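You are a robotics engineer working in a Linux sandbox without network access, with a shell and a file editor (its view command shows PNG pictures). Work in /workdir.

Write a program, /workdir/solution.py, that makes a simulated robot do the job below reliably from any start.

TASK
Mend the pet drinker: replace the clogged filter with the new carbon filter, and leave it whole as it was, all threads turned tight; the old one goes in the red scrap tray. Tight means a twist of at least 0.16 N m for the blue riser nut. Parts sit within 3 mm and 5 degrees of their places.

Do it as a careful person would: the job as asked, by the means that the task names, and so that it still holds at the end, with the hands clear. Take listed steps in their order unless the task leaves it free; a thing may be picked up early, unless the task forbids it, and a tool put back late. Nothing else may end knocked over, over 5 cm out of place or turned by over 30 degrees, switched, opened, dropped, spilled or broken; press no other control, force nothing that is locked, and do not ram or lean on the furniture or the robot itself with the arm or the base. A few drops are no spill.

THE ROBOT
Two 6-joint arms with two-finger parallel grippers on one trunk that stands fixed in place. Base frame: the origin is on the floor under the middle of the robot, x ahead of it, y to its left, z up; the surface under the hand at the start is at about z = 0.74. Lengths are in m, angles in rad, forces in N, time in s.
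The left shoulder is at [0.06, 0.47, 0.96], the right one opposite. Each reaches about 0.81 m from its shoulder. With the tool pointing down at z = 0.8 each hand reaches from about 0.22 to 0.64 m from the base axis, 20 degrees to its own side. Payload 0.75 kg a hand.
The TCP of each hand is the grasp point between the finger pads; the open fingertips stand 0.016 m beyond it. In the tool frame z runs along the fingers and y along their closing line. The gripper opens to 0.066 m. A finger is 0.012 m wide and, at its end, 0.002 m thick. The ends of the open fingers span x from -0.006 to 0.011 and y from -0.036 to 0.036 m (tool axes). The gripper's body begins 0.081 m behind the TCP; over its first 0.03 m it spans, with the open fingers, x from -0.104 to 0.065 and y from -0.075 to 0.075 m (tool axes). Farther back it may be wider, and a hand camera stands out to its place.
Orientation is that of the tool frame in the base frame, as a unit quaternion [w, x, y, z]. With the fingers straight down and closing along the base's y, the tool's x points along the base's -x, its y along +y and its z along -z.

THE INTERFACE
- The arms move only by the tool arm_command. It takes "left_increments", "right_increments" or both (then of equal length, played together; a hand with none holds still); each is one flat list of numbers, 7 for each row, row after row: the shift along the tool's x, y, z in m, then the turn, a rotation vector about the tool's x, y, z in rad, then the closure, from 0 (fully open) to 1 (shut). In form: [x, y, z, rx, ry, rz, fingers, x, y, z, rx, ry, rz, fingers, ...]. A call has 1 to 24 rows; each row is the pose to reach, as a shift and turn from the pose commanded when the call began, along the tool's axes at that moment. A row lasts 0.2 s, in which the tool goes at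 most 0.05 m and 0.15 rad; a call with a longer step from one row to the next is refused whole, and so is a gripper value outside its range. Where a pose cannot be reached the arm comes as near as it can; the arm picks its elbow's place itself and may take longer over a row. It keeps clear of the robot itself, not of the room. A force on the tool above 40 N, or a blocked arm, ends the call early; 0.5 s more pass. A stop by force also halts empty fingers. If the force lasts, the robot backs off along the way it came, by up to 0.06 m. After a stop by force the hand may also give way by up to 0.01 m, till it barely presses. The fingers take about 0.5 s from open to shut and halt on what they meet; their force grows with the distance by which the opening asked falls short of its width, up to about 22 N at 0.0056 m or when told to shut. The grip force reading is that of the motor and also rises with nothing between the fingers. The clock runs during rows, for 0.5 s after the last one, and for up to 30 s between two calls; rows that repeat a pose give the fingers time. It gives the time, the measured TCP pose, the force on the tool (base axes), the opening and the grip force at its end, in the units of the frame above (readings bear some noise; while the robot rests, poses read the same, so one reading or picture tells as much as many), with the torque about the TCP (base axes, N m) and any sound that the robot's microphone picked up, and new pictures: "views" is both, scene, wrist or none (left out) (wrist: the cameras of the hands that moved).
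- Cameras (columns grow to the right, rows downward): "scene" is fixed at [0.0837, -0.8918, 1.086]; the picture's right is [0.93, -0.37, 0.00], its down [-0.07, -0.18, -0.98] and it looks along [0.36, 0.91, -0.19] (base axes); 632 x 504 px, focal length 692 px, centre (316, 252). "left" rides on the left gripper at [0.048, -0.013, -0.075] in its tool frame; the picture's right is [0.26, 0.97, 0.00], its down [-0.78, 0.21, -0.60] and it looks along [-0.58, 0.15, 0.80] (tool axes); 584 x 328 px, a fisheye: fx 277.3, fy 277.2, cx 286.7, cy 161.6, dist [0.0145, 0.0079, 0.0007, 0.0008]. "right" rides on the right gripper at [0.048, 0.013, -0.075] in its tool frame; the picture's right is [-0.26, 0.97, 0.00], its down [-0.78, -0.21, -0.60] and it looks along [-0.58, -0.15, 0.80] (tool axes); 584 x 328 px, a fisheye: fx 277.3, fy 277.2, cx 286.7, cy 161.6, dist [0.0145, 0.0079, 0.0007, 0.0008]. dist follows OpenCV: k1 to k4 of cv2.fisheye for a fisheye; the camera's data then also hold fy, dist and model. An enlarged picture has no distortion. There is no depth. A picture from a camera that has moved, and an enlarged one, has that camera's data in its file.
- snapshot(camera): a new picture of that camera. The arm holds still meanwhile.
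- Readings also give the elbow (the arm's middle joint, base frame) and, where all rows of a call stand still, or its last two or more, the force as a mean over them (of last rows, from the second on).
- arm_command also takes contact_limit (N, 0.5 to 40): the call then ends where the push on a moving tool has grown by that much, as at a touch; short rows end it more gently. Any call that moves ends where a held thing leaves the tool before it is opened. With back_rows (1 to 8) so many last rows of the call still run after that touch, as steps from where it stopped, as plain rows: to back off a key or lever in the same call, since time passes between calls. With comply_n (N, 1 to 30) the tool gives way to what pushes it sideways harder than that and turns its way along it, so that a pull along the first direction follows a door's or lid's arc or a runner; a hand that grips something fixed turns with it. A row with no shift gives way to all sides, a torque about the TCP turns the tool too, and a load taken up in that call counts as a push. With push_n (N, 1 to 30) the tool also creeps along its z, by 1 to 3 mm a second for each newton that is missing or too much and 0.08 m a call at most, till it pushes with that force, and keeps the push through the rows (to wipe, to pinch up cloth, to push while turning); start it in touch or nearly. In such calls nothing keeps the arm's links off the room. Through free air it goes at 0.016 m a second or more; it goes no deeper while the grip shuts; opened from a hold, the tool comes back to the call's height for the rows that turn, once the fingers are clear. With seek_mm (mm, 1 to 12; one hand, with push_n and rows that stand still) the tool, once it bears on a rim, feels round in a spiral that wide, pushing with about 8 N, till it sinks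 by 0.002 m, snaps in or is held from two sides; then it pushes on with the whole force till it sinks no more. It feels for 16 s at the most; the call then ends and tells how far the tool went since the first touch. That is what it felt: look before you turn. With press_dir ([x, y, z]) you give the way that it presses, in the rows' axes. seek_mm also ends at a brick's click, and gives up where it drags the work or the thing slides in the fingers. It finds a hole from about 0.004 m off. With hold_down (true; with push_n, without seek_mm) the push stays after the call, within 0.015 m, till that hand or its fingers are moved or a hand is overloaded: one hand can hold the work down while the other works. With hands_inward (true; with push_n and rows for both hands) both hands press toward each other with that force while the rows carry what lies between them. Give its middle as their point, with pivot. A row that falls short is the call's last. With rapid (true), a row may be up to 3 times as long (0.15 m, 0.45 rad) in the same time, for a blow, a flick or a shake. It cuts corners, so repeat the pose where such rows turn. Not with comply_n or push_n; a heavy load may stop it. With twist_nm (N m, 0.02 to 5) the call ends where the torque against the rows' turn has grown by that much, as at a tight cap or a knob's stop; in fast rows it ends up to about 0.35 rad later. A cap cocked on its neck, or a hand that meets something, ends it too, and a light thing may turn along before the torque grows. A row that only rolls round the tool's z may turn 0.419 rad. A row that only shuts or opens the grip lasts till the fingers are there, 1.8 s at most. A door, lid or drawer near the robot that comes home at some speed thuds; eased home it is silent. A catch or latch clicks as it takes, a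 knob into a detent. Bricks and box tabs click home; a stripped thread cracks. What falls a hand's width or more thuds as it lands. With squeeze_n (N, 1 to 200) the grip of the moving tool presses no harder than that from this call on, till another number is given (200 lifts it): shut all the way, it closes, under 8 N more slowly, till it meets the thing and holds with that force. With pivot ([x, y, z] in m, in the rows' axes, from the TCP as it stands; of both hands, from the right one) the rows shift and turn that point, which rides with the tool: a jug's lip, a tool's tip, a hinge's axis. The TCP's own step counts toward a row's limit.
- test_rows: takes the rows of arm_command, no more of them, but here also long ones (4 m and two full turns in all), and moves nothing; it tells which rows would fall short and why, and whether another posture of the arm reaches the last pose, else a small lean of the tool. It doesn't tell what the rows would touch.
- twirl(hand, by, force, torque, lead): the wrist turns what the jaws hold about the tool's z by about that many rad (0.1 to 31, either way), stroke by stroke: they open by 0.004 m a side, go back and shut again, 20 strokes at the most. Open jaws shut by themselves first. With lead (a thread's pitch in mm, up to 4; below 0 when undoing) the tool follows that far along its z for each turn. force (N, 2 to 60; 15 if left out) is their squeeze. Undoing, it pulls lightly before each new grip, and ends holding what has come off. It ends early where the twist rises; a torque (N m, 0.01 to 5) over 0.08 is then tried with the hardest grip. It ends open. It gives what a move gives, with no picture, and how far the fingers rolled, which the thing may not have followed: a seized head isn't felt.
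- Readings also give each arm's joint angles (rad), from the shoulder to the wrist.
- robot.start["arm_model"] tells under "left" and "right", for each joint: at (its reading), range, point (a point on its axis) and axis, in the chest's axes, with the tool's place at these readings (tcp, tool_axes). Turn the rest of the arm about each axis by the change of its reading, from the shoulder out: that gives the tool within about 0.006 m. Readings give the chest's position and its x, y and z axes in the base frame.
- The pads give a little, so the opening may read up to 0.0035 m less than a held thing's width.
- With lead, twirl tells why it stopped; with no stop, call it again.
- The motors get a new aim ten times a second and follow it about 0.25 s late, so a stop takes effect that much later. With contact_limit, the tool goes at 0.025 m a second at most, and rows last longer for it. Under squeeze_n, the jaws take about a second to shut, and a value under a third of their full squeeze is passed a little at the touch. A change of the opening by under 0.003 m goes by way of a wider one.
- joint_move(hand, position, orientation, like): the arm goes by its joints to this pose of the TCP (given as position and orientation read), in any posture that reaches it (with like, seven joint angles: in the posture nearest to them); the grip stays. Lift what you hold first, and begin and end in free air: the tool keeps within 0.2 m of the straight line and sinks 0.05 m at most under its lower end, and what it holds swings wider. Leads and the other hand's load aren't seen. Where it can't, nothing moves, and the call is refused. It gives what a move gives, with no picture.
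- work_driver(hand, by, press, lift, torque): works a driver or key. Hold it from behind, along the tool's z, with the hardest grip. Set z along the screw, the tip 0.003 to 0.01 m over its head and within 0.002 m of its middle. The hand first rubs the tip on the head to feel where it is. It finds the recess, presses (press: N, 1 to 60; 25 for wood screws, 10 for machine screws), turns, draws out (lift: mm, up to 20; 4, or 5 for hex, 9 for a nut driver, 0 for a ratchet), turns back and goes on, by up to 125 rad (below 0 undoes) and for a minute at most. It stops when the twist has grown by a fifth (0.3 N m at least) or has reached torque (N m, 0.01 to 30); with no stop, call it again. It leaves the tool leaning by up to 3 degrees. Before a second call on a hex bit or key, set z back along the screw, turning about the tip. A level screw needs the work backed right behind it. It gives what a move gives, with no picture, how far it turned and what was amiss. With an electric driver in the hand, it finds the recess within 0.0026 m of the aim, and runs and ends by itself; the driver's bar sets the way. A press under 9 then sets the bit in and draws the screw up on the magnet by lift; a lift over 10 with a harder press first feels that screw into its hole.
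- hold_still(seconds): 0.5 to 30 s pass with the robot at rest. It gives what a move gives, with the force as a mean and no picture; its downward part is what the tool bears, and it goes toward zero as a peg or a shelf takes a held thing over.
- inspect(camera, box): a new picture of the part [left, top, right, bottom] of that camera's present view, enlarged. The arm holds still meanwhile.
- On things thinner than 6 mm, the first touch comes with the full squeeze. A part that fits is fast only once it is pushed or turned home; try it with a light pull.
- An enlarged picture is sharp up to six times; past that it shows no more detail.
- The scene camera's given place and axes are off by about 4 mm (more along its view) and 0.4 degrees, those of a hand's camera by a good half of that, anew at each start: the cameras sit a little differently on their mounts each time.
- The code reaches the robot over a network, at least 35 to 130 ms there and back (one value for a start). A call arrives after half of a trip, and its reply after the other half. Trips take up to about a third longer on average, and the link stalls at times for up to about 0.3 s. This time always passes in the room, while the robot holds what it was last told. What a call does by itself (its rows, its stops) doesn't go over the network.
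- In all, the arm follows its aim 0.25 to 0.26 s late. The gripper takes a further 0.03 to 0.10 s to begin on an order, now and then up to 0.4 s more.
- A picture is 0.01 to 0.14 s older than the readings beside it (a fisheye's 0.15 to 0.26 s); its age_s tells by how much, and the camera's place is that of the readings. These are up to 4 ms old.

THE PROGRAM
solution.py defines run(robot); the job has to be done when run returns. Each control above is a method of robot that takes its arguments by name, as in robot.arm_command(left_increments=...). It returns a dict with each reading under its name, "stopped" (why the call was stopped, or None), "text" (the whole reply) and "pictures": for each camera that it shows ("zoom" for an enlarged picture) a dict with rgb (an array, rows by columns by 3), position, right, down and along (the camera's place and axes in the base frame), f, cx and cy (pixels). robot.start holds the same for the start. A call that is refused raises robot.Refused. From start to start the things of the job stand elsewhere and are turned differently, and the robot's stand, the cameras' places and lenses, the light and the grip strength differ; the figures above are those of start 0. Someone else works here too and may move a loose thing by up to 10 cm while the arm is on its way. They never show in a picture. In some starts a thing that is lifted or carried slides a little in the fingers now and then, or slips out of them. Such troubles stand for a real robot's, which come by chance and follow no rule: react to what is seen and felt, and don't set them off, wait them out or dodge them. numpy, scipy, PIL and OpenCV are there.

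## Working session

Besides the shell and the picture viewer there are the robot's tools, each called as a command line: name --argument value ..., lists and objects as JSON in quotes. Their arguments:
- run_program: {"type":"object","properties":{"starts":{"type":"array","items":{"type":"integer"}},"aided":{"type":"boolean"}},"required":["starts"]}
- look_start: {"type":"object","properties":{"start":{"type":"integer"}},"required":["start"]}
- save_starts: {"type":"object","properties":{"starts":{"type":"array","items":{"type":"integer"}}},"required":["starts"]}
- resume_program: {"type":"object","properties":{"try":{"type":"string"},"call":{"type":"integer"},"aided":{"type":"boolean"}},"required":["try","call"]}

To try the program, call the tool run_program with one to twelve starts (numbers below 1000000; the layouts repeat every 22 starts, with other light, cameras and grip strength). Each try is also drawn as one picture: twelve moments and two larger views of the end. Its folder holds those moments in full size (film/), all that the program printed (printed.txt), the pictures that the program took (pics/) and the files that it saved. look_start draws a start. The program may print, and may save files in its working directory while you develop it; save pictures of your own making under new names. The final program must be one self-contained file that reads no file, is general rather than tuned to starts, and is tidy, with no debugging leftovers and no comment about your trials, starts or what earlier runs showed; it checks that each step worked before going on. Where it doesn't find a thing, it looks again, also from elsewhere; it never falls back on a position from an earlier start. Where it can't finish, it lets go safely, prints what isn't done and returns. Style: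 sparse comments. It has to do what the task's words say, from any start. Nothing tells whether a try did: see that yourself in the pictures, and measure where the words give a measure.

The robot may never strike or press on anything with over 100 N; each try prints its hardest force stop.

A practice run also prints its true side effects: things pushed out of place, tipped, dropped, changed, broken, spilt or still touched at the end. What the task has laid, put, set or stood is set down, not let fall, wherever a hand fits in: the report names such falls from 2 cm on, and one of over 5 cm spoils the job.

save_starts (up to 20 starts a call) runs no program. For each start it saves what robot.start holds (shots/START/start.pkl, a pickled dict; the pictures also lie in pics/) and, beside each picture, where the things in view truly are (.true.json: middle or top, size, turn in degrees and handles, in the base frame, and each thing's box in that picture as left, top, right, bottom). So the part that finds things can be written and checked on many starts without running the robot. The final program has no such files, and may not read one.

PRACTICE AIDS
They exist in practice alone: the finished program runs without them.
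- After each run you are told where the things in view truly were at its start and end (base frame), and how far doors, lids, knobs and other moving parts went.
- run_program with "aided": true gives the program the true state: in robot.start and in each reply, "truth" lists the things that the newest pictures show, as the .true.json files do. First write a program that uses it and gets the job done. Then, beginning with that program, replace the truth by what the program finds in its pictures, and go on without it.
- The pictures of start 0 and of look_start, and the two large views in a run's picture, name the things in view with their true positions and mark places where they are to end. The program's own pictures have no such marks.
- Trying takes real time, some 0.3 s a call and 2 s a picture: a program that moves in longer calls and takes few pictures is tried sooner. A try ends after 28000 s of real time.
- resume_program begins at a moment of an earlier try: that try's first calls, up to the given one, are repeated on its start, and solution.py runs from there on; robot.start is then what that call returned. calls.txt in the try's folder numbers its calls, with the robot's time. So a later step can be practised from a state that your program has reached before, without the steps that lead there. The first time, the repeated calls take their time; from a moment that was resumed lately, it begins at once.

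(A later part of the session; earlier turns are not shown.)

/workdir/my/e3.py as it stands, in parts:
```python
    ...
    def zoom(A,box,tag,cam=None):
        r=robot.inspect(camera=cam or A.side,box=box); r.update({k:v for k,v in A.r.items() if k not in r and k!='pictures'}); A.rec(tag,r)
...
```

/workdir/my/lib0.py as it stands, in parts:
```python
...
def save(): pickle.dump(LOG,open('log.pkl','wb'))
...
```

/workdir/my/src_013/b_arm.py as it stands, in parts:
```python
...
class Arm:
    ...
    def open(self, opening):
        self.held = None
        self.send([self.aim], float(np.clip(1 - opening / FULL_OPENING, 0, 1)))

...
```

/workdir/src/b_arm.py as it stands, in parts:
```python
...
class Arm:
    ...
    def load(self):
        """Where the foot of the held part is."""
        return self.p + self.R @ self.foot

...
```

View /workdir/my/ends.png

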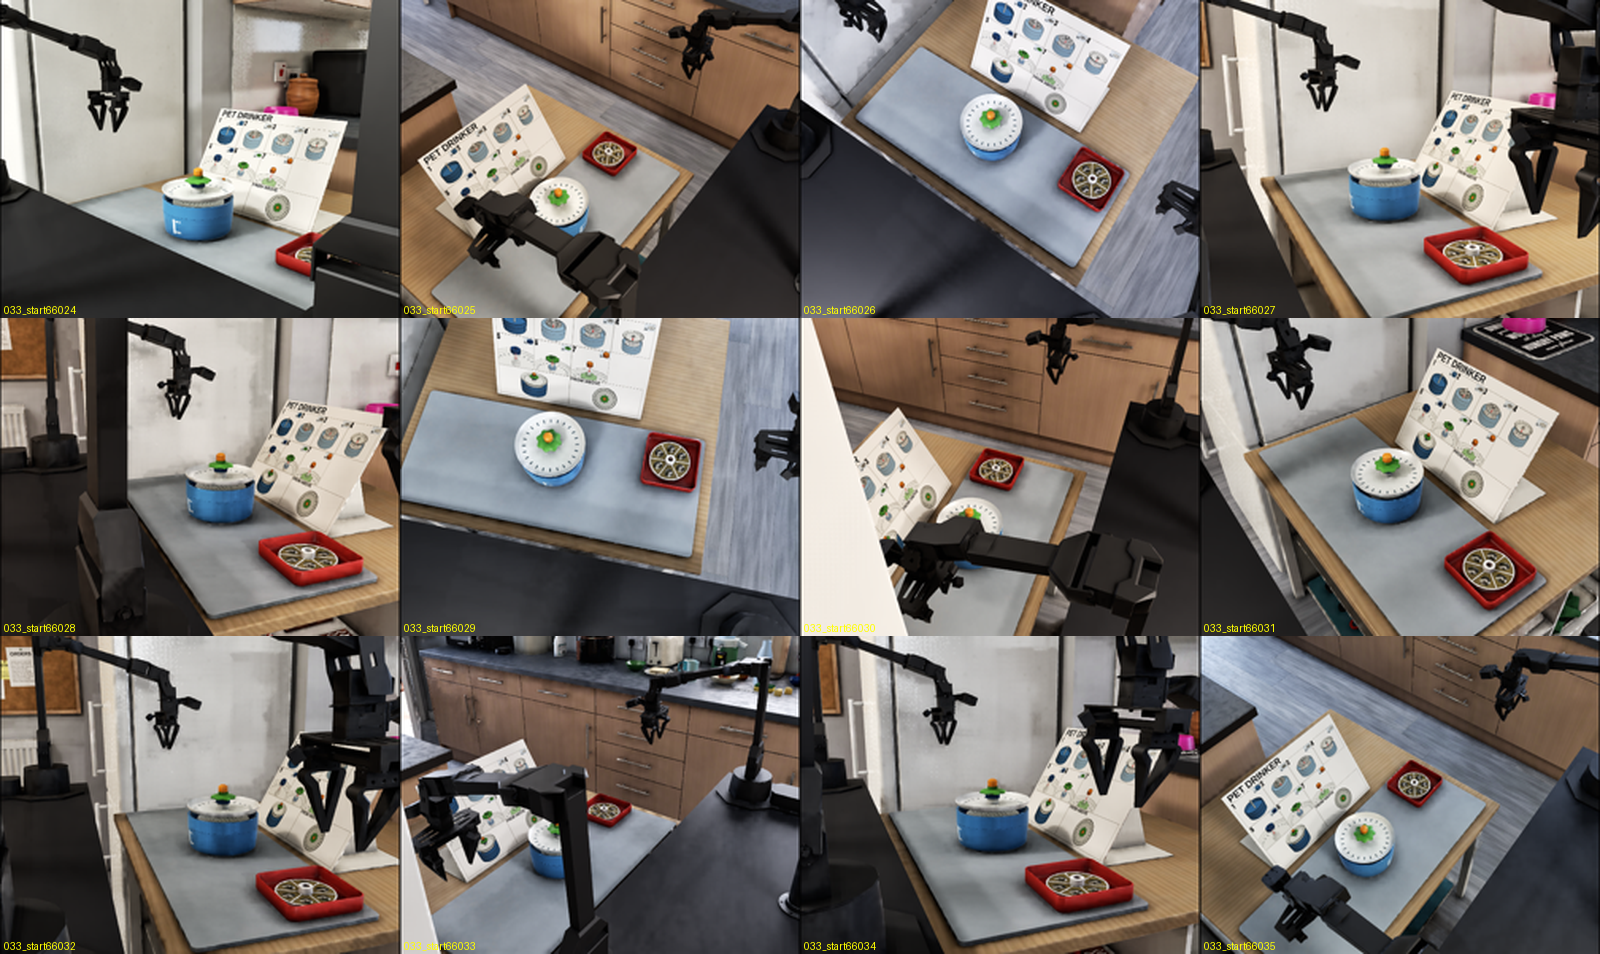

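View /workdir/runs/033_start66035/film.png

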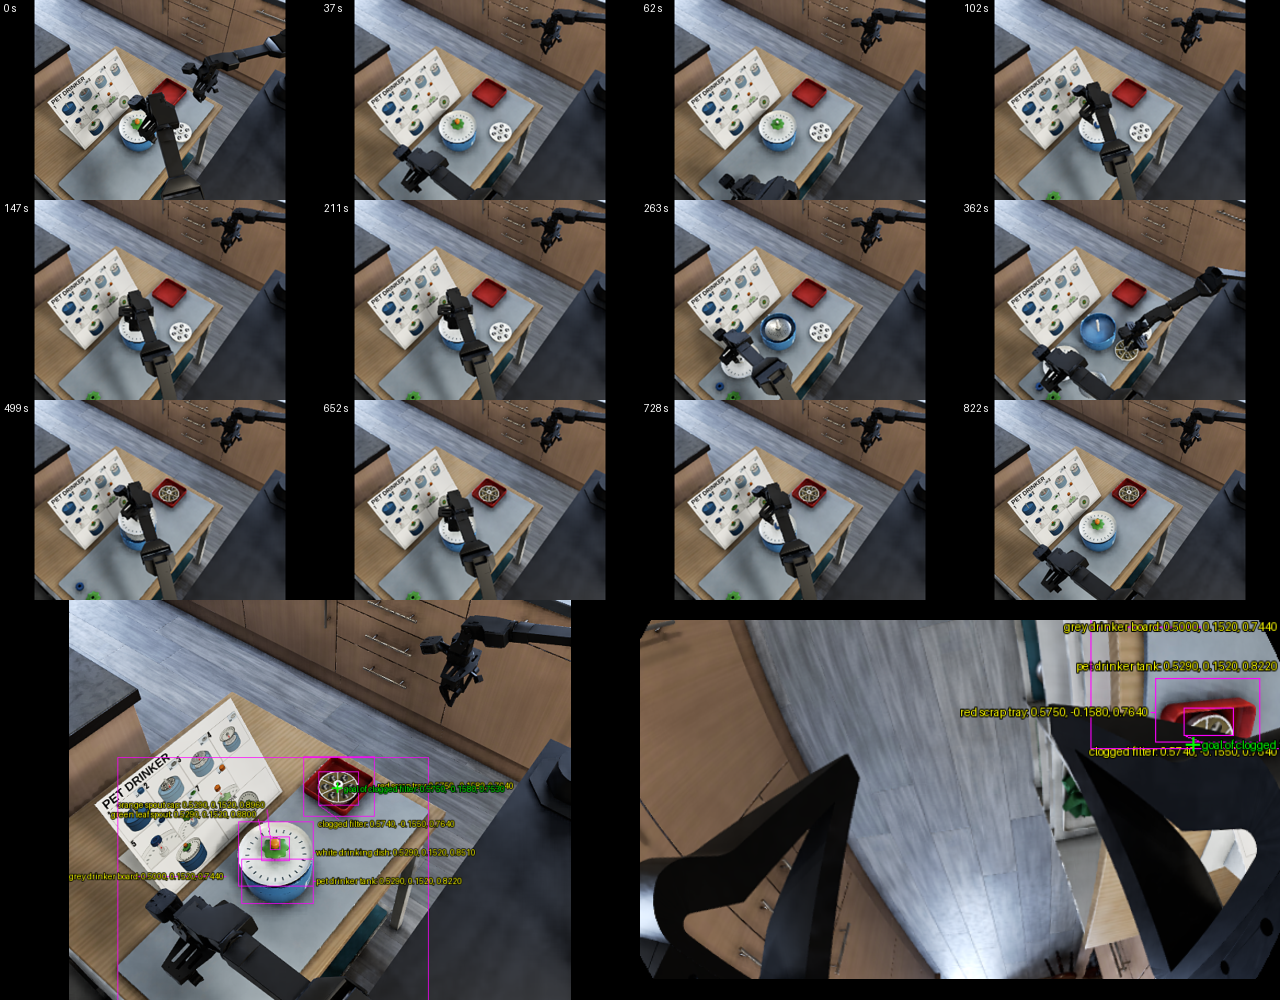

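View /workdir/runs/033_start66030/film.png

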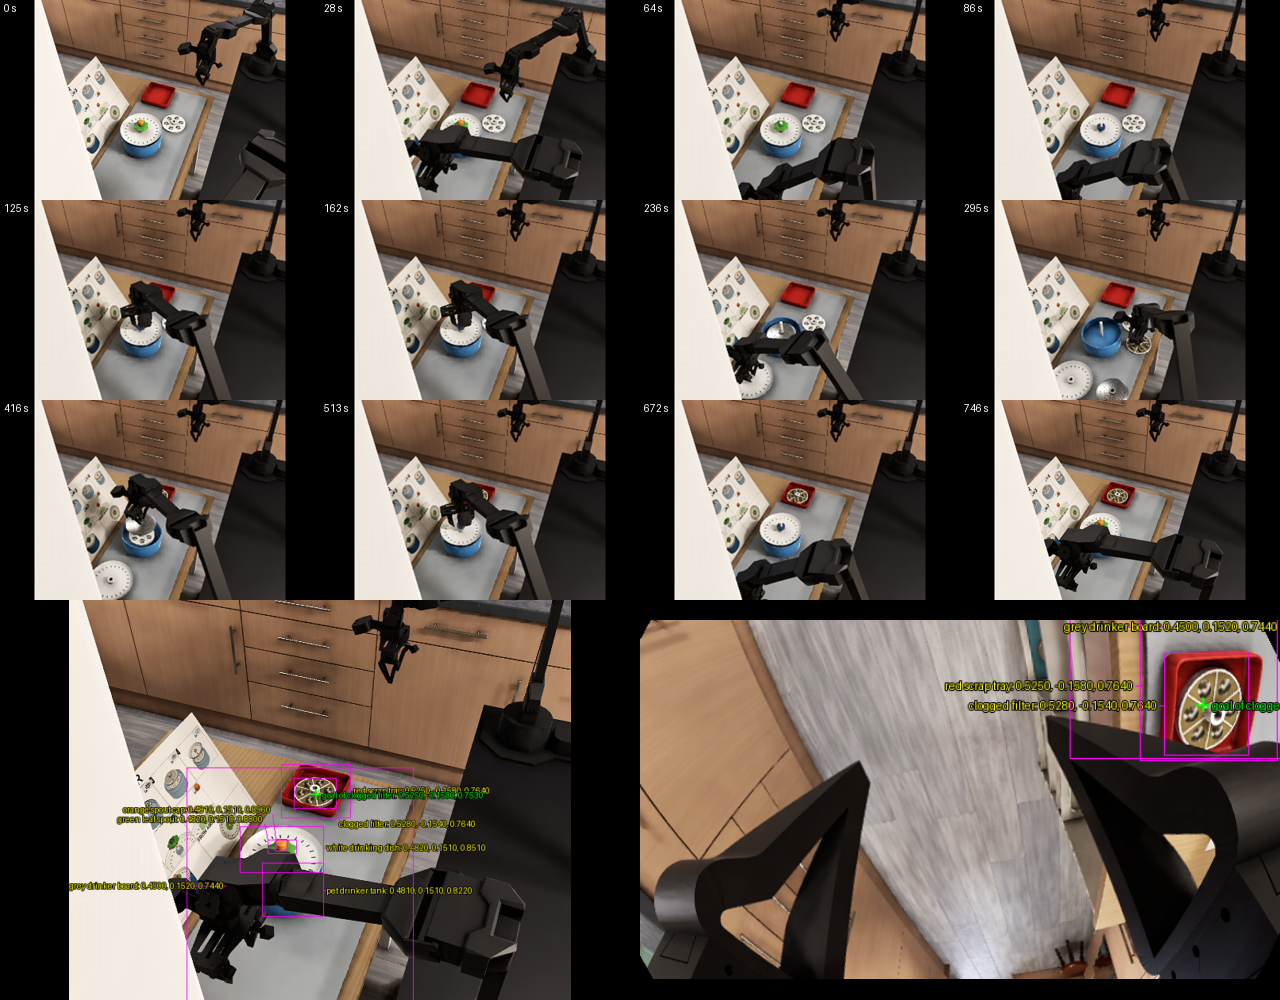

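run_program --starts '[66036,66037,66038,66039,66040,66041,66042,66043,66044,66045]' --aided false

```text
start 66036: the program ran to its end; ended at 700 s after 392 calls; force stops 0; side effects: none; picture: runs/034_start66036/film.png
truly, at the start (base frame, m): carbon filter middle [0.365, -0.045, 0.76], turned -118.0 degrees; steel hair sieve middle [0.48, 0.202, 0.832], turned -90.0 degrees; white drinking dish middle [0.48, 0.202, 0.851], turned -90.0 degrees; green leaf spout middle [0.48, 0.202, 0.88], turned -90.0 degrees; orange spout cap middle [0.48, 0.202, 0.896], turned -90.0 degrees; clogged filter middle [0.48, 0.202, 0.818], turned -90.0 degrees; drinker scrap top [0.525, -0.108, 0.753], turned -90.0 degrees; red scrap tray middle [0.525, -0.108, 0.764], turned -90.0 degrees; pet drinker tank middle [0.48, 0.202, 0.822], turned -90.0 degrees; grey drinker board middle [0.45, 0.202, 0.744], turned -90.0 degrees; pet drinker leaflet middle [0.74, 0.202, 0.873], turned -90.0 degrees
truly, at the end (base frame, m): carbon filter middle [0.481, 0.202, 0.818], turned -93.0 degrees; white drinking dish middle [0.481, 0.202, 0.851], turned -93.0 degrees; green leaf spout middle [0.481, 0.202, 0.88], turned -92.0 degrees; orange spout cap middle [0.48, 0.202, 0.896], turned -90.0 degrees; clogged filter middle [0.524, -0.105, 0.764], turned -117.0 degrees; drinker scrap top [0.525, -0.108, 0.753], turned -90.0 degrees; pet drinker tank middle [0.48, 0.202, 0.822], turned -90.0 degrees; grey drinker board middle [0.45, 0.202, 0.744], turned -90.0 degrees; red scrap tray middle [0.525, -0.108, 0.764], turned -90.0 degrees; pet drinker leaflet middle [0.74, 0.202, 0.873], turned -90.0 degrees
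The drinker is mended.

start 66037: the program ran to its end; ended at 711 s after 412 calls; force stops 0; side effects: none; picture: runs/034_start66037/film.png
truly, at the start (base frame, m): carbon filter middle [0.312, -0.067, 0.76], turned 104.0 degrees; white drinking dish middle [0.43, 0.052, 0.851], turned -90.0 degrees; green leaf spout middle [0.43, 0.052, 0.88], turned -90.0 degrees; orange spout cap middle [0.43, 0.052, 0.896], turned -90.0 degrees; drinker scrap top [0.475, -0.258, 0.753], turned -90.0 degrees; pet drinker tank middle [0.43, 0.052, 0.822], turned -90.0 degrees; grey drinker board middle [0.4, 0.052, 0.744], turned -90.0 degrees; red scrap tray middle [0.475, -0.258, 0.764], turned -90.0 degrees; pet drinker leaflet middle [0.69, 0.052, 0.873], turned -90.0 degrees
truly, at the end (base frame, m): carbon filter middle [0.43, 0.051, 0.818], turned 95.0 degrees; white drinking dish middle [0.43, 0.052, 0.851], turned -91.0 degrees; green leaf spout middle [0.43, 0.052, 0.88], turned -92.0 degrees; orange spout cap middle [0.43, 0.052, 0.896], turned -91.0 degrees; clogged filter middle [0.47, -0.256, 0.764], turned -89.0 degrees; drinker scrap top [0.475, -0.258, 0.753], turned -90.0 degrees; red scrap tray middle [0.475, -0.258, 0.764], turned -90.0 degrees; pet drinker tank middle [0.43, 0.052, 0.822], turned -90.0 degrees
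The drinker is mended.

start 66038: the program ran to its end; ended at 677 s after 378 calls; force stops 0; side effects: none; picture: runs/034_start66038/film.png
truly, at the start (base frame, m): carbon filter middle [0.324, 0.08, 0.76], turned 104.0 degrees; steel hair sieve middle [0.43, 0.202, 0.832], turned -90.0 degrees; white drinking dish middle [0.43, 0.202, 0.851], turned -90.0 degrees; green leaf spout middle [0.43, 0.202, 0.88], turned -90.0 degrees; orange spout cap middle [0.43, 0.202, 0.896], turned -90.0 degrees; clogged filter middle [0.43, 0.202, 0.818], turned -90.0 degrees; drinker scrap top [0.475, -0.108, 0.753], turned -90.0 degrees; red scrap tray middle [0.475, -0.108, 0.764], turned -90.0 degrees; pet drinker tank middle [0.43, 0.202, 0.822], turned -90.0 degrees; grey drinker board middle [0.4, 0.202, 0.744], turned -90.0 degrees
truly, at the end (base frame, m): carbon filter middle [0.429, 0.2, 0.818], turned 86.0 degrees; steel hair sieve middle [0.429, 0.2, 0.832], turned -92.0 degrees; white drinking dish middle [0.429, 0.2, 0.851], turned -92.0 degrees; green leaf spout middle [0.429, 0.2, 0.88], turned -91.0 degrees; orange spout cap middle [0.428, 0.2, 0.896], turned -90.0 degrees; clogged filter middle [0.478, -0.104, 0.764], turned -92.0 degrees; drinker scrap top [0.475, -0.108, 0.753], turned -90.0 degrees; pet drinker tank middle [0.428, 0.2, 0.822], turned -91.0 degrees; grey drinker board middle [0.4, 0.202, 0.744], turned -90.0 degrees; pet drinker leaflet middle [0.69, 0.202, 0.873], turned -90.0 degrees; red scrap tray middle [0.475, -0.108, 0.764], turned -90.0 degrees
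The drinker is mended.

start 66039: the program ran to its end; ended at 763 s after 431 calls; force stops 0; side effects: none; picture: runs/034_start66039/film.png
truly, at the start (base frame, m): carbon filter middle [0.353, -0.102, 0.76], turned 69.0 degrees; steel hair sieve middle [0.48, 0.102, 0.832], turned -90.0 degrees; white drinking dish middle [0.48, 0.102, 0.851], turned -90.0 degrees; green leaf spout middle [0.48, 0.102, 0.88], turned -90.0 degrees; blue riser nut middle [0.48, 0.102, 0.866], turned -90.0 degrees; orange spout cap middle [0.48, 0.102, 0.896], turned -90.0 degrees; drinker scrap top [0.525, -0.208, 0.753], turned -90.0 degrees; red scrap tray middle [0.525, -0.208, 0.764], turned -90.0 degrees; pet drinker tank middle [0.48, 0.102, 0.822], turned -90.0 degrees; grey drinker board middle [0.45, 0.102, 0.744], turned -90.0 degrees
truly, at the end (base frame, m): carbon filter middle [0.475, 0.105, 0.818], turned 86.0 degrees; steel hair sieve middle [0.475, 0.105, 0.832], turned -92.0 degrees; white drinking dish middle [0.475, 0.105, 0.851], turned -92.0 degrees; green leaf spout middle [0.475, 0.104, 0.88], turned -92.0 degrees; blue riser nut middle [0.475, 0.104, 0.866], turned 7.0 degrees; orange spout cap middle [0.475, 0.104, 0.896], turned -90.0 degrees; clogged filter middle [0.523, -0.209, 0.764], turned -91.0 degrees; drinker scrap top [0.525, -0.208, 0.753], turned -90.0 degrees; red scrap tray middle [0.525, -0.208, 0.764], turned -90.0 degrees; pet drinker tank middle [0.475, 0.104, 0.822], turned -91.0 degrees; grey drinker board middle [0.45, 0.102, 0.744], turned -90.0 degrees
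The drinker is mended.

start 66040: the program ran to its end; ended at 754 s after 433 calls; force stops 0; side effects: none; picture: runs/034_start66040/film.png
truly, at the start (base frame, m): carbon filter middle [0.442, 0.003, 0.76], turned -23.0 degrees; steel hair sieve middle [0.43, 0.152, 0.832], turned -90.0 degrees; white drinking dish middle [0.43, 0.152, 0.851], turned -90.0 degrees; green leaf spout middle [0.43, 0.152, 0.88], turned -90.0 degrees; blue riser nut middle [0.43, 0.152, 0.866], turned -90.0 degrees; orange spout cap middle [0.43, 0.152, 0.896], turned -90.0 degrees; clogged filter middle [0.43, 0.152, 0.818], turned -90.0 degrees; drinker scrap top [0.475, -0.158, 0.753], turned -90.0 degrees; red scrap tray middle [0.475, -0.158, 0.764], turned -90.0 degrees; pet drinker tank middle [0.43, 0.152, 0.822], turned -90.0 degrees; grey drinker board middle [0.4, 0.152, 0.744], turned -90.0 degrees
truly, at the end (base frame, m): carbon filter middle [0.43, 0.157, 0.818], turned -6.0 degrees; steel hair sieve middle [0.43, 0.157, 0.832], turned -91.0 degrees; white drinking dish middle [0.43, 0.157, 0.851], turned -93.0 degrees; green leaf spout middle [0.43, 0.156, 0.88], turned -95.0 degrees; blue riser nut middle [0.429, 0.157, 0.866], turned 7.0 degrees; orange spout cap middle [0.429, 0.157, 0.896], turned -91.0 degrees; clogged filter middle [0.477, -0.159, 0.764], turned -92.0 degrees; drinker scrap top [0.475, -0.159, 0.753], turned -90.0 degrees; pet drinker tank middle [0.429, 0.157, 0.822], turned -89.0 degrees; red scrap tray middle [0.475, -0.159, 0.764], turned -90.0 degrees; grey drinker board middle [0.4, 0.152, 0.744], turned -90.0 degrees; pet drinker leaflet middle [0.69, 0.152, 0.873], turned -90.0 degrees
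the clogged filter slipped out of the fingers: trying again
The drinker is mended.

start 66041: the program ran to its end; ended at 831 s after 457 calls; force stops 0; side effects: drinker tank was pushed out of place; picture: runs/034_start66041/film.png
truly, at the start (base frame, m): carbon filter middle [0.366, 0.062, 0.76], turned 112.0 degrees; white drinking dish middle [0.53, 0.152, 0.851], turned -90.0 degrees; green leaf spout middle [0.53, 0.152, 0.88], turned -90.0 degrees; blue riser nut middle [0.53, 0.152, 0.866], turned -90.0 degrees; orange spout cap middle [0.53, 0.152, 0.896], turned -90.0 degrees; drinker scrap top [0.575, -0.158, 0.753], turned -90.0 degrees; fridge door middle [0.361, 0.976, 1.262], turned to 0.0 degrees (shut 0.0, open 112.0); red scrap tray middle [0.575, -0.158, 0.764], turned -90.0 degrees; pet drinker tank middle [0.53, 0.152, 0.822], turned -90.0 degrees; grey drinker board middle [0.5, 0.152, 0.744], turned -90.0 degrees
truly, at the end (base frame, m): white drinking dish middle [0.533, 0.234, 0.851], turned -96.0 degrees; green leaf spout middle [0.533, 0.234, 0.88], turned -98.0 degrees; orange spout cap middle [0.533, 0.234, 0.896], turned -91.0 degrees; clogged filter middle [0.575, -0.158, 0.764], turned -117.0 degrees; drinker scrap top [0.575, -0.158, 0.753], turned -90.0 degrees; pet drinker tank middle [0.533, 0.234, 0.822], turned -111.0 degrees; grey drinker board middle [0.5, 0.152, 0.744], turned -90.0 degrees; red scrap tray middle [0.575, -0.158, 0.764], turned -90.0 degrees
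truly, parts that move: fridge door turns from 0 (shut) to 112 (open) degrees: 0 at the start, 0 to 0 on the way, 0 at the end
the left hand met something: trying again
The drinker is mended.

start 66042: the program ran to its end; ended at 430 s after 251 calls; force stops 0; side effects: none; picture: runs/034_start66042/film.png
truly, at the start (base frame, m): carbon filter middle [0.3, -0.049, 0.76], turned 85.0 degrees; steel hair sieve middle [0.43, 0.052, 0.832], turned -90.0 degrees; white drinking dish middle [0.43, 0.052, 0.851], turned -90.0 degrees; green leaf spout middle [0.43, 0.052, 0.88], turned -90.0 degrees; blue riser nut middle [0.43, 0.052, 0.866], turned -90.0 degrees; orange spout cap middle [0.43, 0.052, 0.896], turned -90.0 degrees; drinker scrap top [0.475, -0.258, 0.753], turned -90.0 degrees; pet drinker tank middle [0.43, 0.052, 0.822], turned -90.0 degrees; red scrap tray middle [0.475, -0.258, 0.764], turned -90.0 degrees; grey drinker board middle [0.4, 0.052, 0.744], turned -90.0 degrees; pet drinker leaflet middle [0.69, 0.052, 0.873], turned -90.0 degrees
truly, at the end (base frame, m): carbon filter middle [0.3, -0.049, 0.76], turned 85.0 degrees; steel hair sieve middle [0.303, 0.248, 0.76], turned -87.0 degrees; white drinking dish middle [0.476, 0.261, 0.757], turned -88.0 degrees; green leaf spout middle [0.392, 0.398, 0.756], turned -89.0 degrees; orange spout cap middle [0.322, 0.381, 0.757], turned -88.0 degrees; clogged filter middle [0.473, -0.246, 0.764], turned 135.0 degrees; drinker scrap top [0.475, -0.258, 0.753], turned -90.0 degrees; red scrap tray middle [0.475, -0.258, 0.764], turned -90.0 degrees; pet drinker tank middle [0.428, 0.053, 0.822], turned -89.0 degrees
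the clogged filter slipped out of the fingers: trying again
the clogged filter slipped out of the fingers: trying again
the clogged filter has to be reached in another way: trying again
the clogged filter has to be reached in another way: trying again
the clogged filter has to be reached in another way: trying again
the clogged filter has to be reached in another way: trying again
the clogged filter has to be reached in another way: trying again
the clogged filter has to be reached in another way: trying again
the clogged filter has to be reached in another way: trying again
Not finished, as the clogged filter gave trouble too often. Not done: scrap the clogged filter, fit the new filter, fit the sieve, fit the dish, fit the nut, fit the leaf, fit the cap.

start 66043: the program ran to its end; ended at 742 s after 436 calls; force stops 0; side effects: none; picture: runs/034_start66043/film.png
truly, at the start (base frame, m): carbon filter middle [0.325, -0.109, 0.76], turned -55.0 degrees; steel hair sieve middle [0.48, 0.102, 0.832], turned -90.0 degrees; white drinking dish middle [0.48, 0.102, 0.851], turned -90.0 degrees; green leaf spout middle [0.48, 0.102, 0.88], turned -90.0 degrees; orange spout cap middle [0.48, 0.102, 0.896], turned -90.0 degrees; clogged filter middle [0.48, 0.102, 0.818], turned -90.0 degrees; drinker scrap top [0.525, -0.208, 0.753], turned -90.0 degrees; pet drinker tank middle [0.48, 0.102, 0.822], turned -90.0 degrees; red scrap tray middle [0.525, -0.208, 0.764], turned -90.0 degrees; grey drinker board middle [0.45, 0.102, 0.744], turned -90.0 degrees
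truly, at the end (base frame, m): carbon filter middle [0.476, 0.107, 0.818], turned -27.0 degrees; steel hair sieve middle [0.476, 0.107, 0.832], turned -91.0 degrees; white drinking dish middle [0.476, 0.107, 0.851], turned -91.0 degrees; green leaf spout middle [0.476, 0.106, 0.88], turned -91.0 degrees; orange spout cap middle [0.476, 0.107, 0.896], turned -96.0 degrees; clogged filter middle [0.523, -0.207, 0.764], turned -91.0 degrees; drinker scrap top [0.525, -0.208, 0.753], turned -90.0 degrees; red scrap tray middle [0.525, -0.208, 0.764], turned -90.0 degrees; pet drinker tank middle [0.476, 0.107, 0.822], turned -91.0 degrees; grey drinker board middle [0.45, 0.102, 0.744], turned -90.0 degrees
the new filter is not where it was put: trying again
The drinker is mended.

start 66044: the program ran to its end; ended at 716 s after 421 calls; force stops 0; side effects: none; picture: runs/034_start66044/film.png
truly, at the start (base frame, m): carbon filter middle [0.281, -0.16, 0.76], turned 135.0 degrees; white drinking dish middle [0.43, 0.052, 0.851], turned -90.0 degrees; green leaf spout middle [0.43, 0.052, 0.88], turned -90.0 degrees; blue riser nut middle [0.43, 0.052, 0.866], turned -90.0 degrees; orange spout cap middle [0.43, 0.052, 0.896], turned -90.0 degrees; drinker scrap top [0.475, -0.258, 0.753], turned -90.0 degrees; pet drinker tank middle [0.43, 0.052, 0.822], turned -90.0 degrees; red scrap tray middle [0.475, -0.258, 0.764], turned -90.0 degrees; grey drinker board middle [0.4, 0.052, 0.744], turned -90.0 degrees; pet drinker leaflet middle [0.69, 0.052, 0.873], turned -90.0 degrees
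truly, at the end (base frame, m): carbon filter middle [0.43, 0.053, 0.818], turned 143.0 degrees; white drinking dish middle [0.43, 0.053, 0.851], turned -93.0 degrees; green leaf spout middle [0.43, 0.053, 0.88], turned -92.0 degrees; orange spout cap middle [0.43, 0.053, 0.896], turned -90.0 degrees; clogged filter middle [0.478, -0.251, 0.764], turned -90.0 degrees; drinker scrap top [0.475, -0.258, 0.753], turned -90.0 degrees; red scrap tray middle [0.475, -0.258, 0.764], turned -90.0 degrees; pet drinker tank middle [0.43, 0.053, 0.822], turned -90.0 degrees
The drinker is mended.

start 66045: the program ran to its end; ended at 754 s after 416 calls; force stops 0; side effects: none; picture: runs/034_start66045/film.png
truly, at the start (base frame, m): carbon filter middle [0.445, 0.008, 0.76], turned -139.0 degrees; steel hair sieve middle [0.43, 0.152, 0.832], turned -90.0 degrees; white drinking dish middle [0.43, 0.152, 0.851], turned -90.0 degrees; green leaf spout middle [0.43, 0.152, 0.88], turned -90.0 degrees; orange spout cap middle [0.43, 0.152, 0.896], turned -90.0 degrees; clogged filter middle [0.43, 0.152, 0.818], turned -90.0 degrees; drinker scrap top [0.475, -0.158, 0.753], turned -90.0 degrees; red scrap tray middle [0.475, -0.158, 0.764], turned -90.0 degrees; pet drinker tank middle [0.43, 0.152, 0.822], turned -90.0 degrees; grey drinker board middle [0.4, 0.152, 0.744], turned -90.0 degrees
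truly, at the end (base frame, m): carbon filter middle [0.429, 0.152, 0.818], turned -139.0 degrees; white drinking dish middle [0.429, 0.152, 0.851], turned -87.0 degrees; green leaf spout middle [0.429, 0.153, 0.88], turned -87.0 degrees; orange spout cap middle [0.428, 0.152, 0.896], turned -92.0 degrees; clogged filter middle [0.473, -0.156, 0.764], turned -119.0 degrees; drinker scrap top [0.475, -0.158, 0.753], turned -90.0 degrees; pet drinker tank middle [0.428, 0.152, 0.822], turned -88.0 degrees; red scrap tray middle [0.475, -0.158, 0.764], turned -90.0 degrees; grey drinker board middle [0.4, 0.152, 0.744], turned -90.0 degrees; pet drinker leaflet middle [0.69, 0.152, 0.873], turned -90.0 degrees
The drinker is mended.
```

View /workdir/runs/034_start66041/film.png

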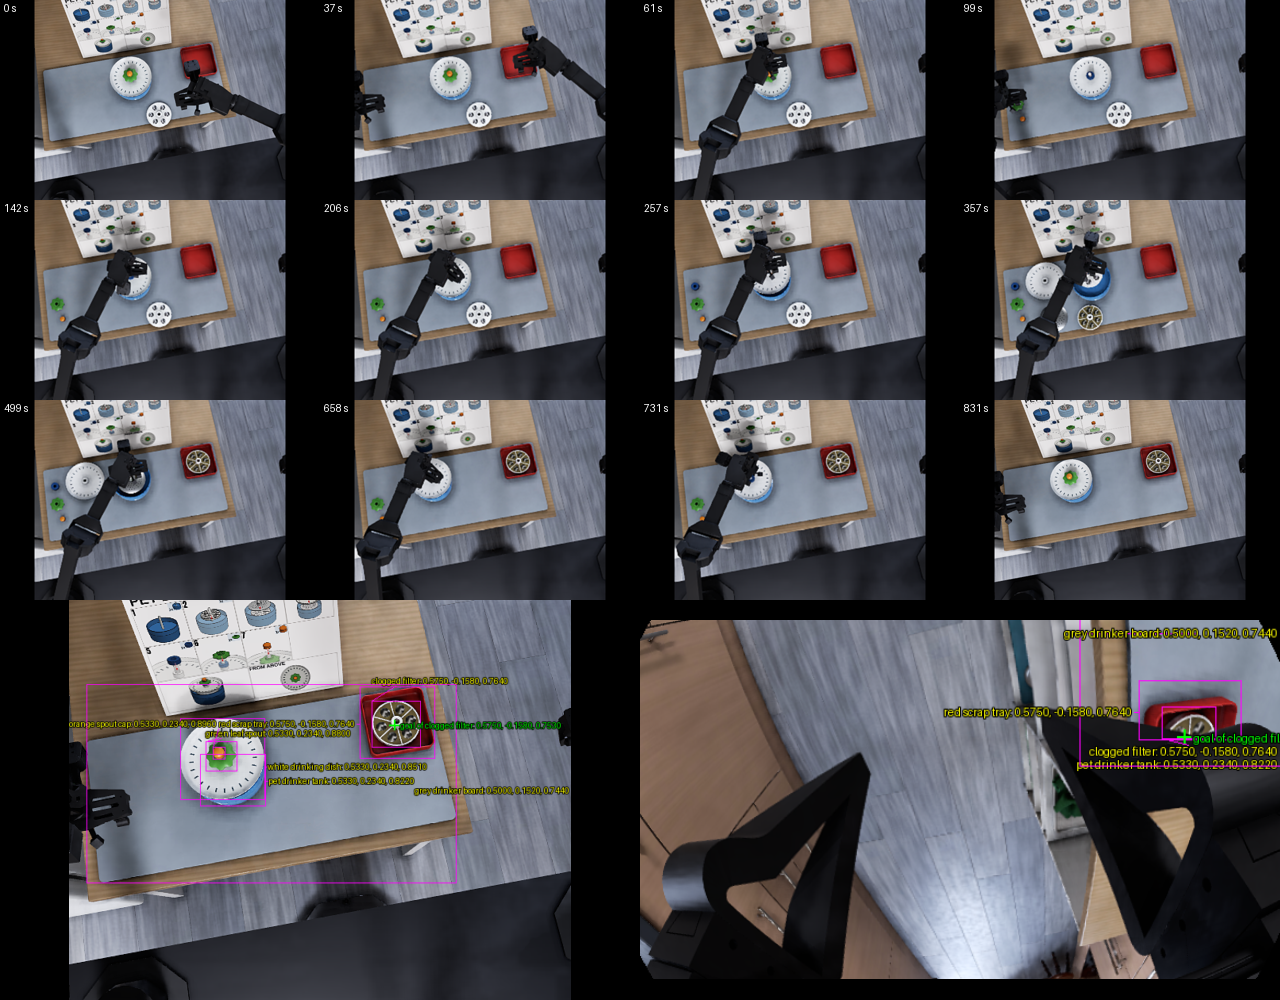

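```bash
cd /workdir && ls runs/034_start66041/pics | wc -l && cat runs/034_start66041/pics/$(ls runs/034_start66041/pics | grep zoom.json | head -1) && python3 - <<'EOF'
import glob,json,numpy as np
r='/workdir/runs/034_start66041'
calls=[l.split() for l in open(r+'/calls.txt') if 'inspect' in l]
js=sorted(glob.glob(r+'/pics/*zoom.json'))
print(len(calls),len(js))
print(' | '.join('%s c%s %ss %s'%(f.split('/')[-1][:3],c[0],c[1].split('.')[0],' '.join('%d'%(x*1e3) for x in json.load(open(f))['position'])) for c,f in zip(calls,js)))
EOF
```

```text
180
{"position": [0.2517, 0.0865, 1.0878], "right": [-0.2572, 0.9654, 0.043], "down": [0.7798, 0.1811, 0.5992], "along": [0.5707, 0.1876, -0.7994], "f": 338.4, "cx": 284.5, "cy": 374.0, "age_s": 0.221}87 87
007 c5 14s 251 86 1087 | 011 c8 19s 483 139 1006 | 013 c10 21s 483 139 1006 | 017 c13 25s 484 138 1010 | 021 c16 34s 322 -43 1015 | 024 c18 37s 430 -145 1023 | 026 c20 41s 325 21 876 | 027 c21 41s 325 21 876 | 030 c23 43s 315 10 872 | 036 c27 55s 485 138 1009 | 047 c36 68s 373 466 888 | 054 c42 76s 376 468 888 | 058 c45 82s 484 137 1011 | 069 c54 97s 446 482 893 | 077 c60 104s 448 487 891 | 081 c63 111s 484 137 1008 | 092 c72 127s 582 150 955 | 098 c77 139s 582 150 960 | 106 c83 152s 582 151 959 | 114 c90 167s 581 150 964 | 124 c98 182s 581 151 959 | 134 c107 199s 579 151 963 | 140 c112 211s 580 152 958 | 152 c122 229s 526 484 882 | 160 c130 238s 529 486 880 | 164 c133 245s 480 139 1007 | 174 c142 260s 524 352 884 | 184 c151 270s 528 349 885 | 187 c154 276s 482 141 1010 | 197 c163 292s 357 338 901 | 203 c169 299s 358 337 897 | 207 c172 305s 484 139 1011 | 214 c179 320s 329 175 898 | 222 c186 328s 337 177 899 | 225 c189 333s 484 140 1013 | 227 c191 337s 314 54 891 | 233 c196 342s 324 50 869 | 236 c199 348s 484 165 1014 | 252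 c213 383s 484 143 1016 | 254 c215 387s 330 178 894 | 259 c220 392s 331 178 872 | 261 c222 395s 339 58 894 | 270 c230 405s 341 57 894 | 273 c233 415s 339 17 872 | 275 c235 419s 522 -176 917 | 278 c237 423s 333 19 868 | 287 c246 432s 335 21 854 | 289 c248 436s 508 -180 889 | 291 c250 438s 511 -181 883 | 298 c256 445s 512 -179 880 | 300 c258 448s 518 -176 923 | 304 c262 458s 486 136 997 | 306 c264 462s 352 336 897 | 312 c270 468s 358 334 876 | 316 c273 474s 484 141 1003 | 328 c284 503s 486 140 1007 | 334 c290 512s 475 130 1022 | 336 c292 514s 432 150 1023 | 338 c294 517s 501 227 1013 | 340 c296 519s 491 221 1007 | 342 c298 524s 564 408 891 | 345 c300 529s 553 416 889 | 353 c308 538s 553 415 865 | 355 c310 542s 492 219 1008 | 367 c321 565s 494 219 1008 | 369 c323 569s 529 483 886 | 371 c325 572s 530 520 884 | 380 c334 582s 529 521 863 | 382 c336 586s 490 220 1000 | 391 c344 600s 491 223 1009 | 395 c348 606s 583 213 966 | 402 c355 622s 581 213 959 | 411 c363 637s 580 211 956 | 418 c370 652s 580 211 953 | 429 c380 672s 579 209 959 | 437 c388 690s 577 210 952 | 448 c398 722s 577 208 946 | 464 c413 750s 487 222 1011 | 466 c415 754s 443 482 890 | 472 c421 761s 447 484 869 | 474 c423 765s 485 215 1006 | 484 c432 784s 488 213 1009 | 486 c434 789s 378 464 887 | 492 c440 795s 374 466 865 | 494 c442 800s 483 221 1000 | 506 c453 819s 484 221 1007 | 509 c456 827s 516 -178 914
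```

```bash
cd /workdir && sed -n '195,215p;270,297p' runs/034_start66041/calls.txt | tr '\n' ';' && cat > my/zooms.py <<'EOF'
import sys,glob
from PIL import Image,ImageDraw
r,lo,hi,cols,w=sys.argv[1],int(sys.argv[2]),int(sys.argv[3]),int(sys.argv[4]),int(sys.argv[5])
fs=[f for f in sorted(glob.glob('runs/%s/pics/*zoom.png'%r)) if lo<=int(f.split('/')[-1][:3])<=hi]
h=w*23//36; out=Image.new('RGB',(cols*w,(len(fs)+cols-1)//cols*h))
for k,f in enumerate(fs):
    im=Image.open(f).convert('RGB').resize((w,h),Image.LANCZOS); ImageDraw.Draw(im).text((3,3),f.split('/')[-1][:3],fill='yellow'); out.paste(im,(k%cols*w,k//cols*h))
out.save('my/z.png')
EOF
python3 my/zooms.py 034_start66041 316 345 4 400; for n in 225 236 252 304 316 328 334; do cat runs/034_start66041/pics/${n}_zoom.json | cut -c1-150; echo; done
```

```text
195 342.6 s arm_command;196 342.7 s inspect;197 346.4 s arm_command;198 348.2 s hold_still;199 348.3 s inspect;200 349.7 s arm_command;201 350.7 s arm_command;202 351.7 s arm_command;203 357.2 s arm_command;204 362.6 s arm_command;205 368.1 s arm_command;206 372.3 s arm_command;207 373.8 s arm_command;208 375.6 s arm_command;209 377.9 s arm_command;210 378.9 s arm_command;211 381.6 s arm_command;212 383.4 s hold_still;213 383.5 s inspect;214 386.9 s arm_command;215 387.0 s inspect;270 468.6 s inspect;271 472.5 s arm_command;272 474.3 s hold_still;273 474.4 s inspect;274 475.5 s arm_command;275 480.9 s arm_command;276 486.4 s arm_command;277 491.8 s arm_command;278 495.2 s arm_command;279 496.7 s arm_command;280 498.5 s arm_command;281 500.4 s arm_command;282 501.4 s arm_command;283 503.2 s hold_still;284 503.3 s inspect;285 506.1 s arm_command;286 506.9 s arm_command;287 508.4 s arm_command;288 510.4 s arm_command;289 512.2 s hold_still;290 512.3 s inspect;291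 514.6 s arm_command;292 514.7 s inspect;293 517.4 s arm_command;294 517.5 s inspect;295 519.4 s arm_command;296 519.5 s inspect;297 524.6 s arm_command;{"position": [0.4843, 0.1406, 1.0139], "right": [-0.2655, 0.9634, 0.0367], "down": [0.7849, 0.1939, 0.5886], "along": [0.5599, 0.1852, -0.8075], "f": 

{"position": [0.4847, 0.1657, 1.0148], "right": [0.2008, 0.9793, 0.0256], "down": [0.8011, -0.1792, 0.571], "along": [0.5638, -0.0942, -0.8205], "f": 

{"position": [0.4842, 0.1434, 1.0168], "right": [-0.2606, 0.965, 0.0297], "down": [0.7797, 0.1923, 0.5958], "along": [0.5693, 0.1784, -0.8025], "f": 3

{"position": [0.4868, 0.1362, 0.9978], "right": [-0.2498, 0.9662, 0.0638], "down": [0.7969, 0.1677, 0.5803], "along": [0.5501, 0.1957, -0.8119], "f": 

{"position": [0.4843, 0.1417, 1.0034], "right": [-0.2554, 0.9656, 0.0488], "down": [0.7905, 0.1795, 0.5856], "along": [0.5568, 0.1881, -0.8091], "f": 

{"position": [0.4866, 0.14, 1.0075], "right": [-0.2538, 0.9643, 0.0754], "down": [0.8026, 0.1665, 0.5728], "along": [0.5398, 0.2059, -0.8162], "f": 33

{"position": [0.4751, 0.1303, 1.0228], "right": [-0.2358, 0.9716, 0.0214], "down": [0.7793, 0.1758, 0.6014], "along": [0.5806, 0.1585, -0.7986], "f": 
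```

View /workdir/my/z.png

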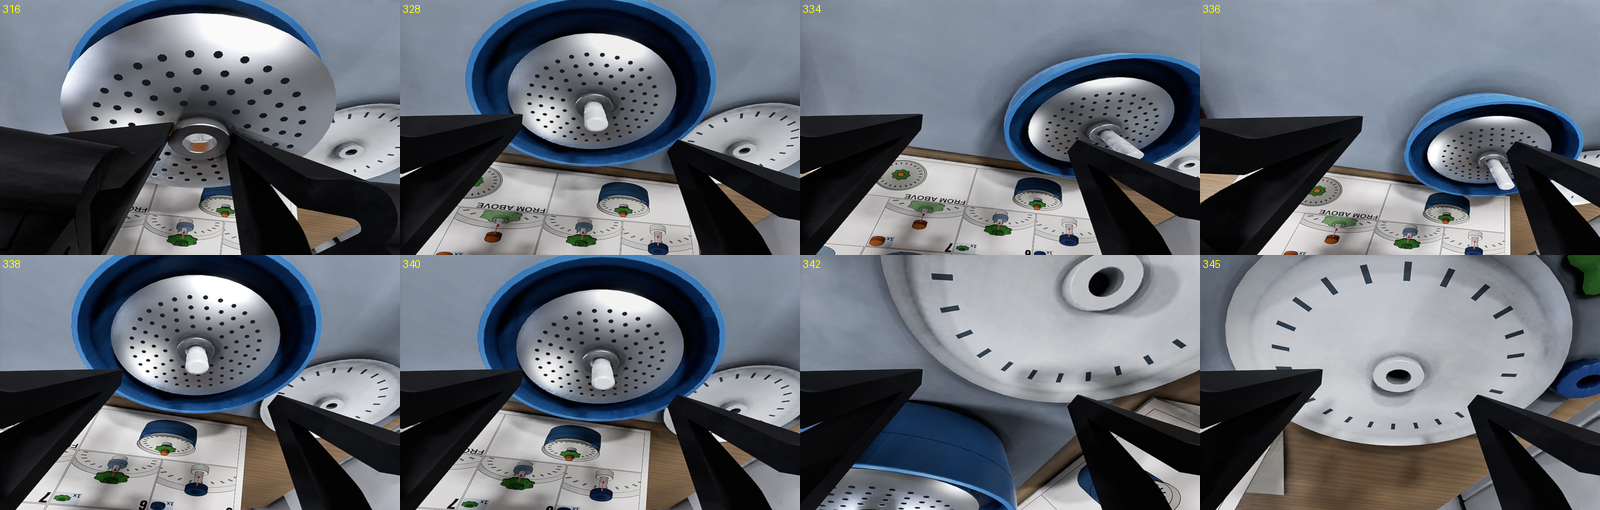

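```bash
cd /workdir && cat runs/0*/trace.txt 2>/dev/null | grep '!!' | cut -c13- | sed -E 's/[-0-9.]+/#/g' | cut -c1-150 | sort | uniq -c | sort -rn | head -24; echo; cat my/moved.py; sed -n 1,34p my/mock.py | cut -c1-220; sed -n '75,200p' my/mock.py | cut -c1-220
```

```text
    375 !! None taken
    182 !! None heard: pop
    135 !! None heard: snap
     90 !! stopped in row # (left hand): the force on the tool changed by as much as was asked; the commanded pose now lies on the row's line, as far along as
     83 !! stopped in row # (left hand): the torque grew by the amount asked; the commanded pose is now the measured one 
     29 !! None heard: thud
     27 !! None the left tool went since the first touch: [#, #, #]
     20 !! stopped in row # (left hand): it sank and bears again, or is held from two sides; the commanded pose is now the measured one the left tool went sin
     13 !! stopped in row # (left hand): the force on the tool passed its limit at # N (the readings are from after the stop); the commanded pose is now the m
     11 !! stopped in row # (left hand): the held thing left the tool; the commanded pose is now the measured one 
      5 !! None left hand out of reach, approached as far as the arm can: row # (row #: the arm can't take that pose from this posture; short by # m and # rad
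      2 !! stopped in row # (left hand): the held thing left the tool; the commanded pose is now the measured one heard: thud
      1 !! None heard: thud, thud

import pickle,glob,numpy as np,sys
for r in sorted(glob.glob('runs/01[3-8]*/log.pkl')+glob.glob('runs/021*/log.pkl')):
    seq={}
    for e in pickle.load(open(r,'rb')):
        for a in e['asks']:
            if a['truth'] and a['found'] and a['spread']>=.04 and np.hypot(*(a['found']['p']-a['near'])[:2])>.03 and e['tag'][:6]!='survey' and a['spread']<.19:
                print(r,e['n'],e['tag'],a['part'],np.round((a['found']['p']-a['near'])*1e3),a['truth']['centre'])
            if a['truth'] and a['part'] in('new filter','tray') and e['tag'][:6] in('survey','scrap '):
                c=np.array(a['truth']['centre'])
                if a['part'] in seq and np.linalg.norm(c-seq[a['part']])>.01: print('JUMP',r,e['n'],a['part'],seq[a['part']],c)
                seq[a['part']]=c
import pickle,json,sys,time,traceback
for f in ('a_geom','b_arm','c_see','d_job'): exec(compile(open('/workdir/src/%s.py'%f).read(),f,'exec'))
np.set_printoptions(precision=3,suppress=True,linewidth=200)
NAMES = {CAP: 'orange spout cap', LEAF: 'green leaf spout', NUT: 'blue riser nut', DISH: 'white drinking dish', SIEVE: 'steel hair sieve', OLD: 'clogged filter', NEW: 'carbon filter', TANK: 'pet drinker tank', TRAY: 'red
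class Mock:
    class Refused(Exception): pass
    def __init__(s,n):
        s.start=pickle.load(open('/workdir/shots/%d/start.pkl'%n,'rb')); s.start['text']=''
        T={}
        for c in('scene','left','right'):
            for t in json.load(open('/workdir/shots/%d/pics/000_%s.true.json'%(n,c)))['things']: T[t['name']]=t
        tank=np.array(T['pet drinker tank']['centre'][:2]); s.pos={}
        for p in (CAP,LEAF,NUT,DISH,SIEVE,OLD): s.pos[p]=at(tank,p.seat)
        s.pos[TANK]=at(tank,BOARD); s.pos[NEW]=at(T['carbon filter']['centre'],BOARD); s.pos[TRAY]=at(T['red scrap tray']['centre'],BOARD)
        s.k={a:Arm(s,a) for a in('left','right')}; s.aim={a:s.k[a].q.copy() for a in s.k}; s.q={a:s.k[a].q.copy() for a in s.k}
        s.op={a:.066 for a in s.k}; s.held={a:None for a in s.k}; s.t=0; s.n=0; s.pics=0; s.notes=[]; s.log=[]; s.tag=''
        s.turns=0.; s.w={}
    def reply(s,stopped=None):
        r=dict(stopped=stopped,text=s.text,time=s.t); s.n+=1; s.text=''
        for a,k in s.k.items():
            p,R,_=k.forward(s.q[a]); q=np.zeros(7); q[JOINTS]=s.q[a]
            r.update({a+'_joint angles':q,a+'_position':p,a+'_orientation':np.roll(Rotation.from_matrix(R).as_quat(),1),a+'_opening':s.op[a],a+'_ft_force':[0,0,s.f.get(a,0)],a+'_ft_torque':[0,0,s.tz]})
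        return r
    f={}; tz=0; text=''
    def note(s,x):
        if x not in s.notes: s.notes.append(x)
    def arm_command(s,**kw):
        a='left' if 'left_increments' in kw else 'right'; k=s.k[a]; rows=np.reshape(kw[a+'_increments'],(-1,7))
        assert 1<=len(rows)<=24
        p0,R0,_=k.forward(s.aim[a]); lp,lR=p0,R0; stopped=None; s.f={}; s.tz=0
        for r in rows:
            p,R=p0+R0@r[:3],R0@rot(r[3:6]); rv=rotvec(lR.T@R)
            assert np.linalg.norm(p-lp)<=.0501,('step',np.linalg.norm(p-lp))
            assert np.linalg.norm(rv)<=.1501 or (np.hypot(*rv[:2])<1e-6 and abs(rv[2])<.419),('turn',rv)
    def hold_still(s,seconds):
        s.t+=seconds; return s.reply()
    def inspect(s,camera,box):
        s.pics+=1; s.t+=.3; s.n+=1; z=2.
        b=np.array(box); L=s.k[camera].lens; ang=lambda u,c: np.tan((u-c)/277.)
        f=584/(ang(b[2],L.c[0])-ang(b[0],L.c[0]))
        return dict(text='',pictures=dict(zoom=dict(rgb=np.zeros((380,584,3),np.uint8),right=[1,0,0],down=[0,1,0],along=[0,0,1],position=[0,0,0],f=f,cx=-ang(b[0],L.c[0])*f,cy=-ang(b[1],L.c[1])*f)))
def see(view,part,near,spread=.015,rise=.012):
    P=M.pos[part]; uv=view.project(P+circle(part.radius*.8,0,16))
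    vis=(uv>0).all(1)&(uv<view.grey.shape[::-1]).all(1)
    if flat(P,near)<spread+.005 and abs(P[2]-near[2])<rise and vis.mean()>.5: return Sighting(np.r_[P,0,0,0],1)
    M.note('miss %s in %s'%(part.name,M.tag))
Arm.find_mount=lambda s:setattr(s,'mounted',True)
_p=Job.persist
def persist(s,step,part):
    M.tag=step.__name__+' '+part.name; _p(s,step,part); M.log.append('%s%s %d'%(part.name[:4],np.round((M.pos[part]-M.pos[TANK])[:2]*1e3).astype(int).tolist(),M.t))
Job.persist=persist
for n in ([int(x) for x in sys.argv[1:]] or range(22)):
    M=Mock(n); t=time.process_time(); print('==',n,'tank',M.pos[TANK][:2],'new',(M.pos[NEW]-M.pos[TANK])[:2])
    try: run(M)
    except Exception as e: print(M.tag); traceback.print_exc(limit=-3,file=sys.stdout)
    print('  ',' '.join(M.log)); print('   calls',M.n,'pics',M.pics,'t %.0f cpu %.0f'%(M.t,time.process_time()-t),M.notes,M.w)
```

```bash
cd /workdir && ls runs/034_start66042/pics | grep zoom.png | tail -n 24 | cut -c1-3 | tr '\n' ' '; python3 my/zooms.py 034_start66042 $(ls runs/034_start66042/pics | grep zoom.png | tail -n 24 | head -1 | cut -c1-3) 999 6 266
```

```text
201 203 205 207 209 211 213 216 230 232 236 238 240 248 250 252 259 262 266 270 274 278 283 287 
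```

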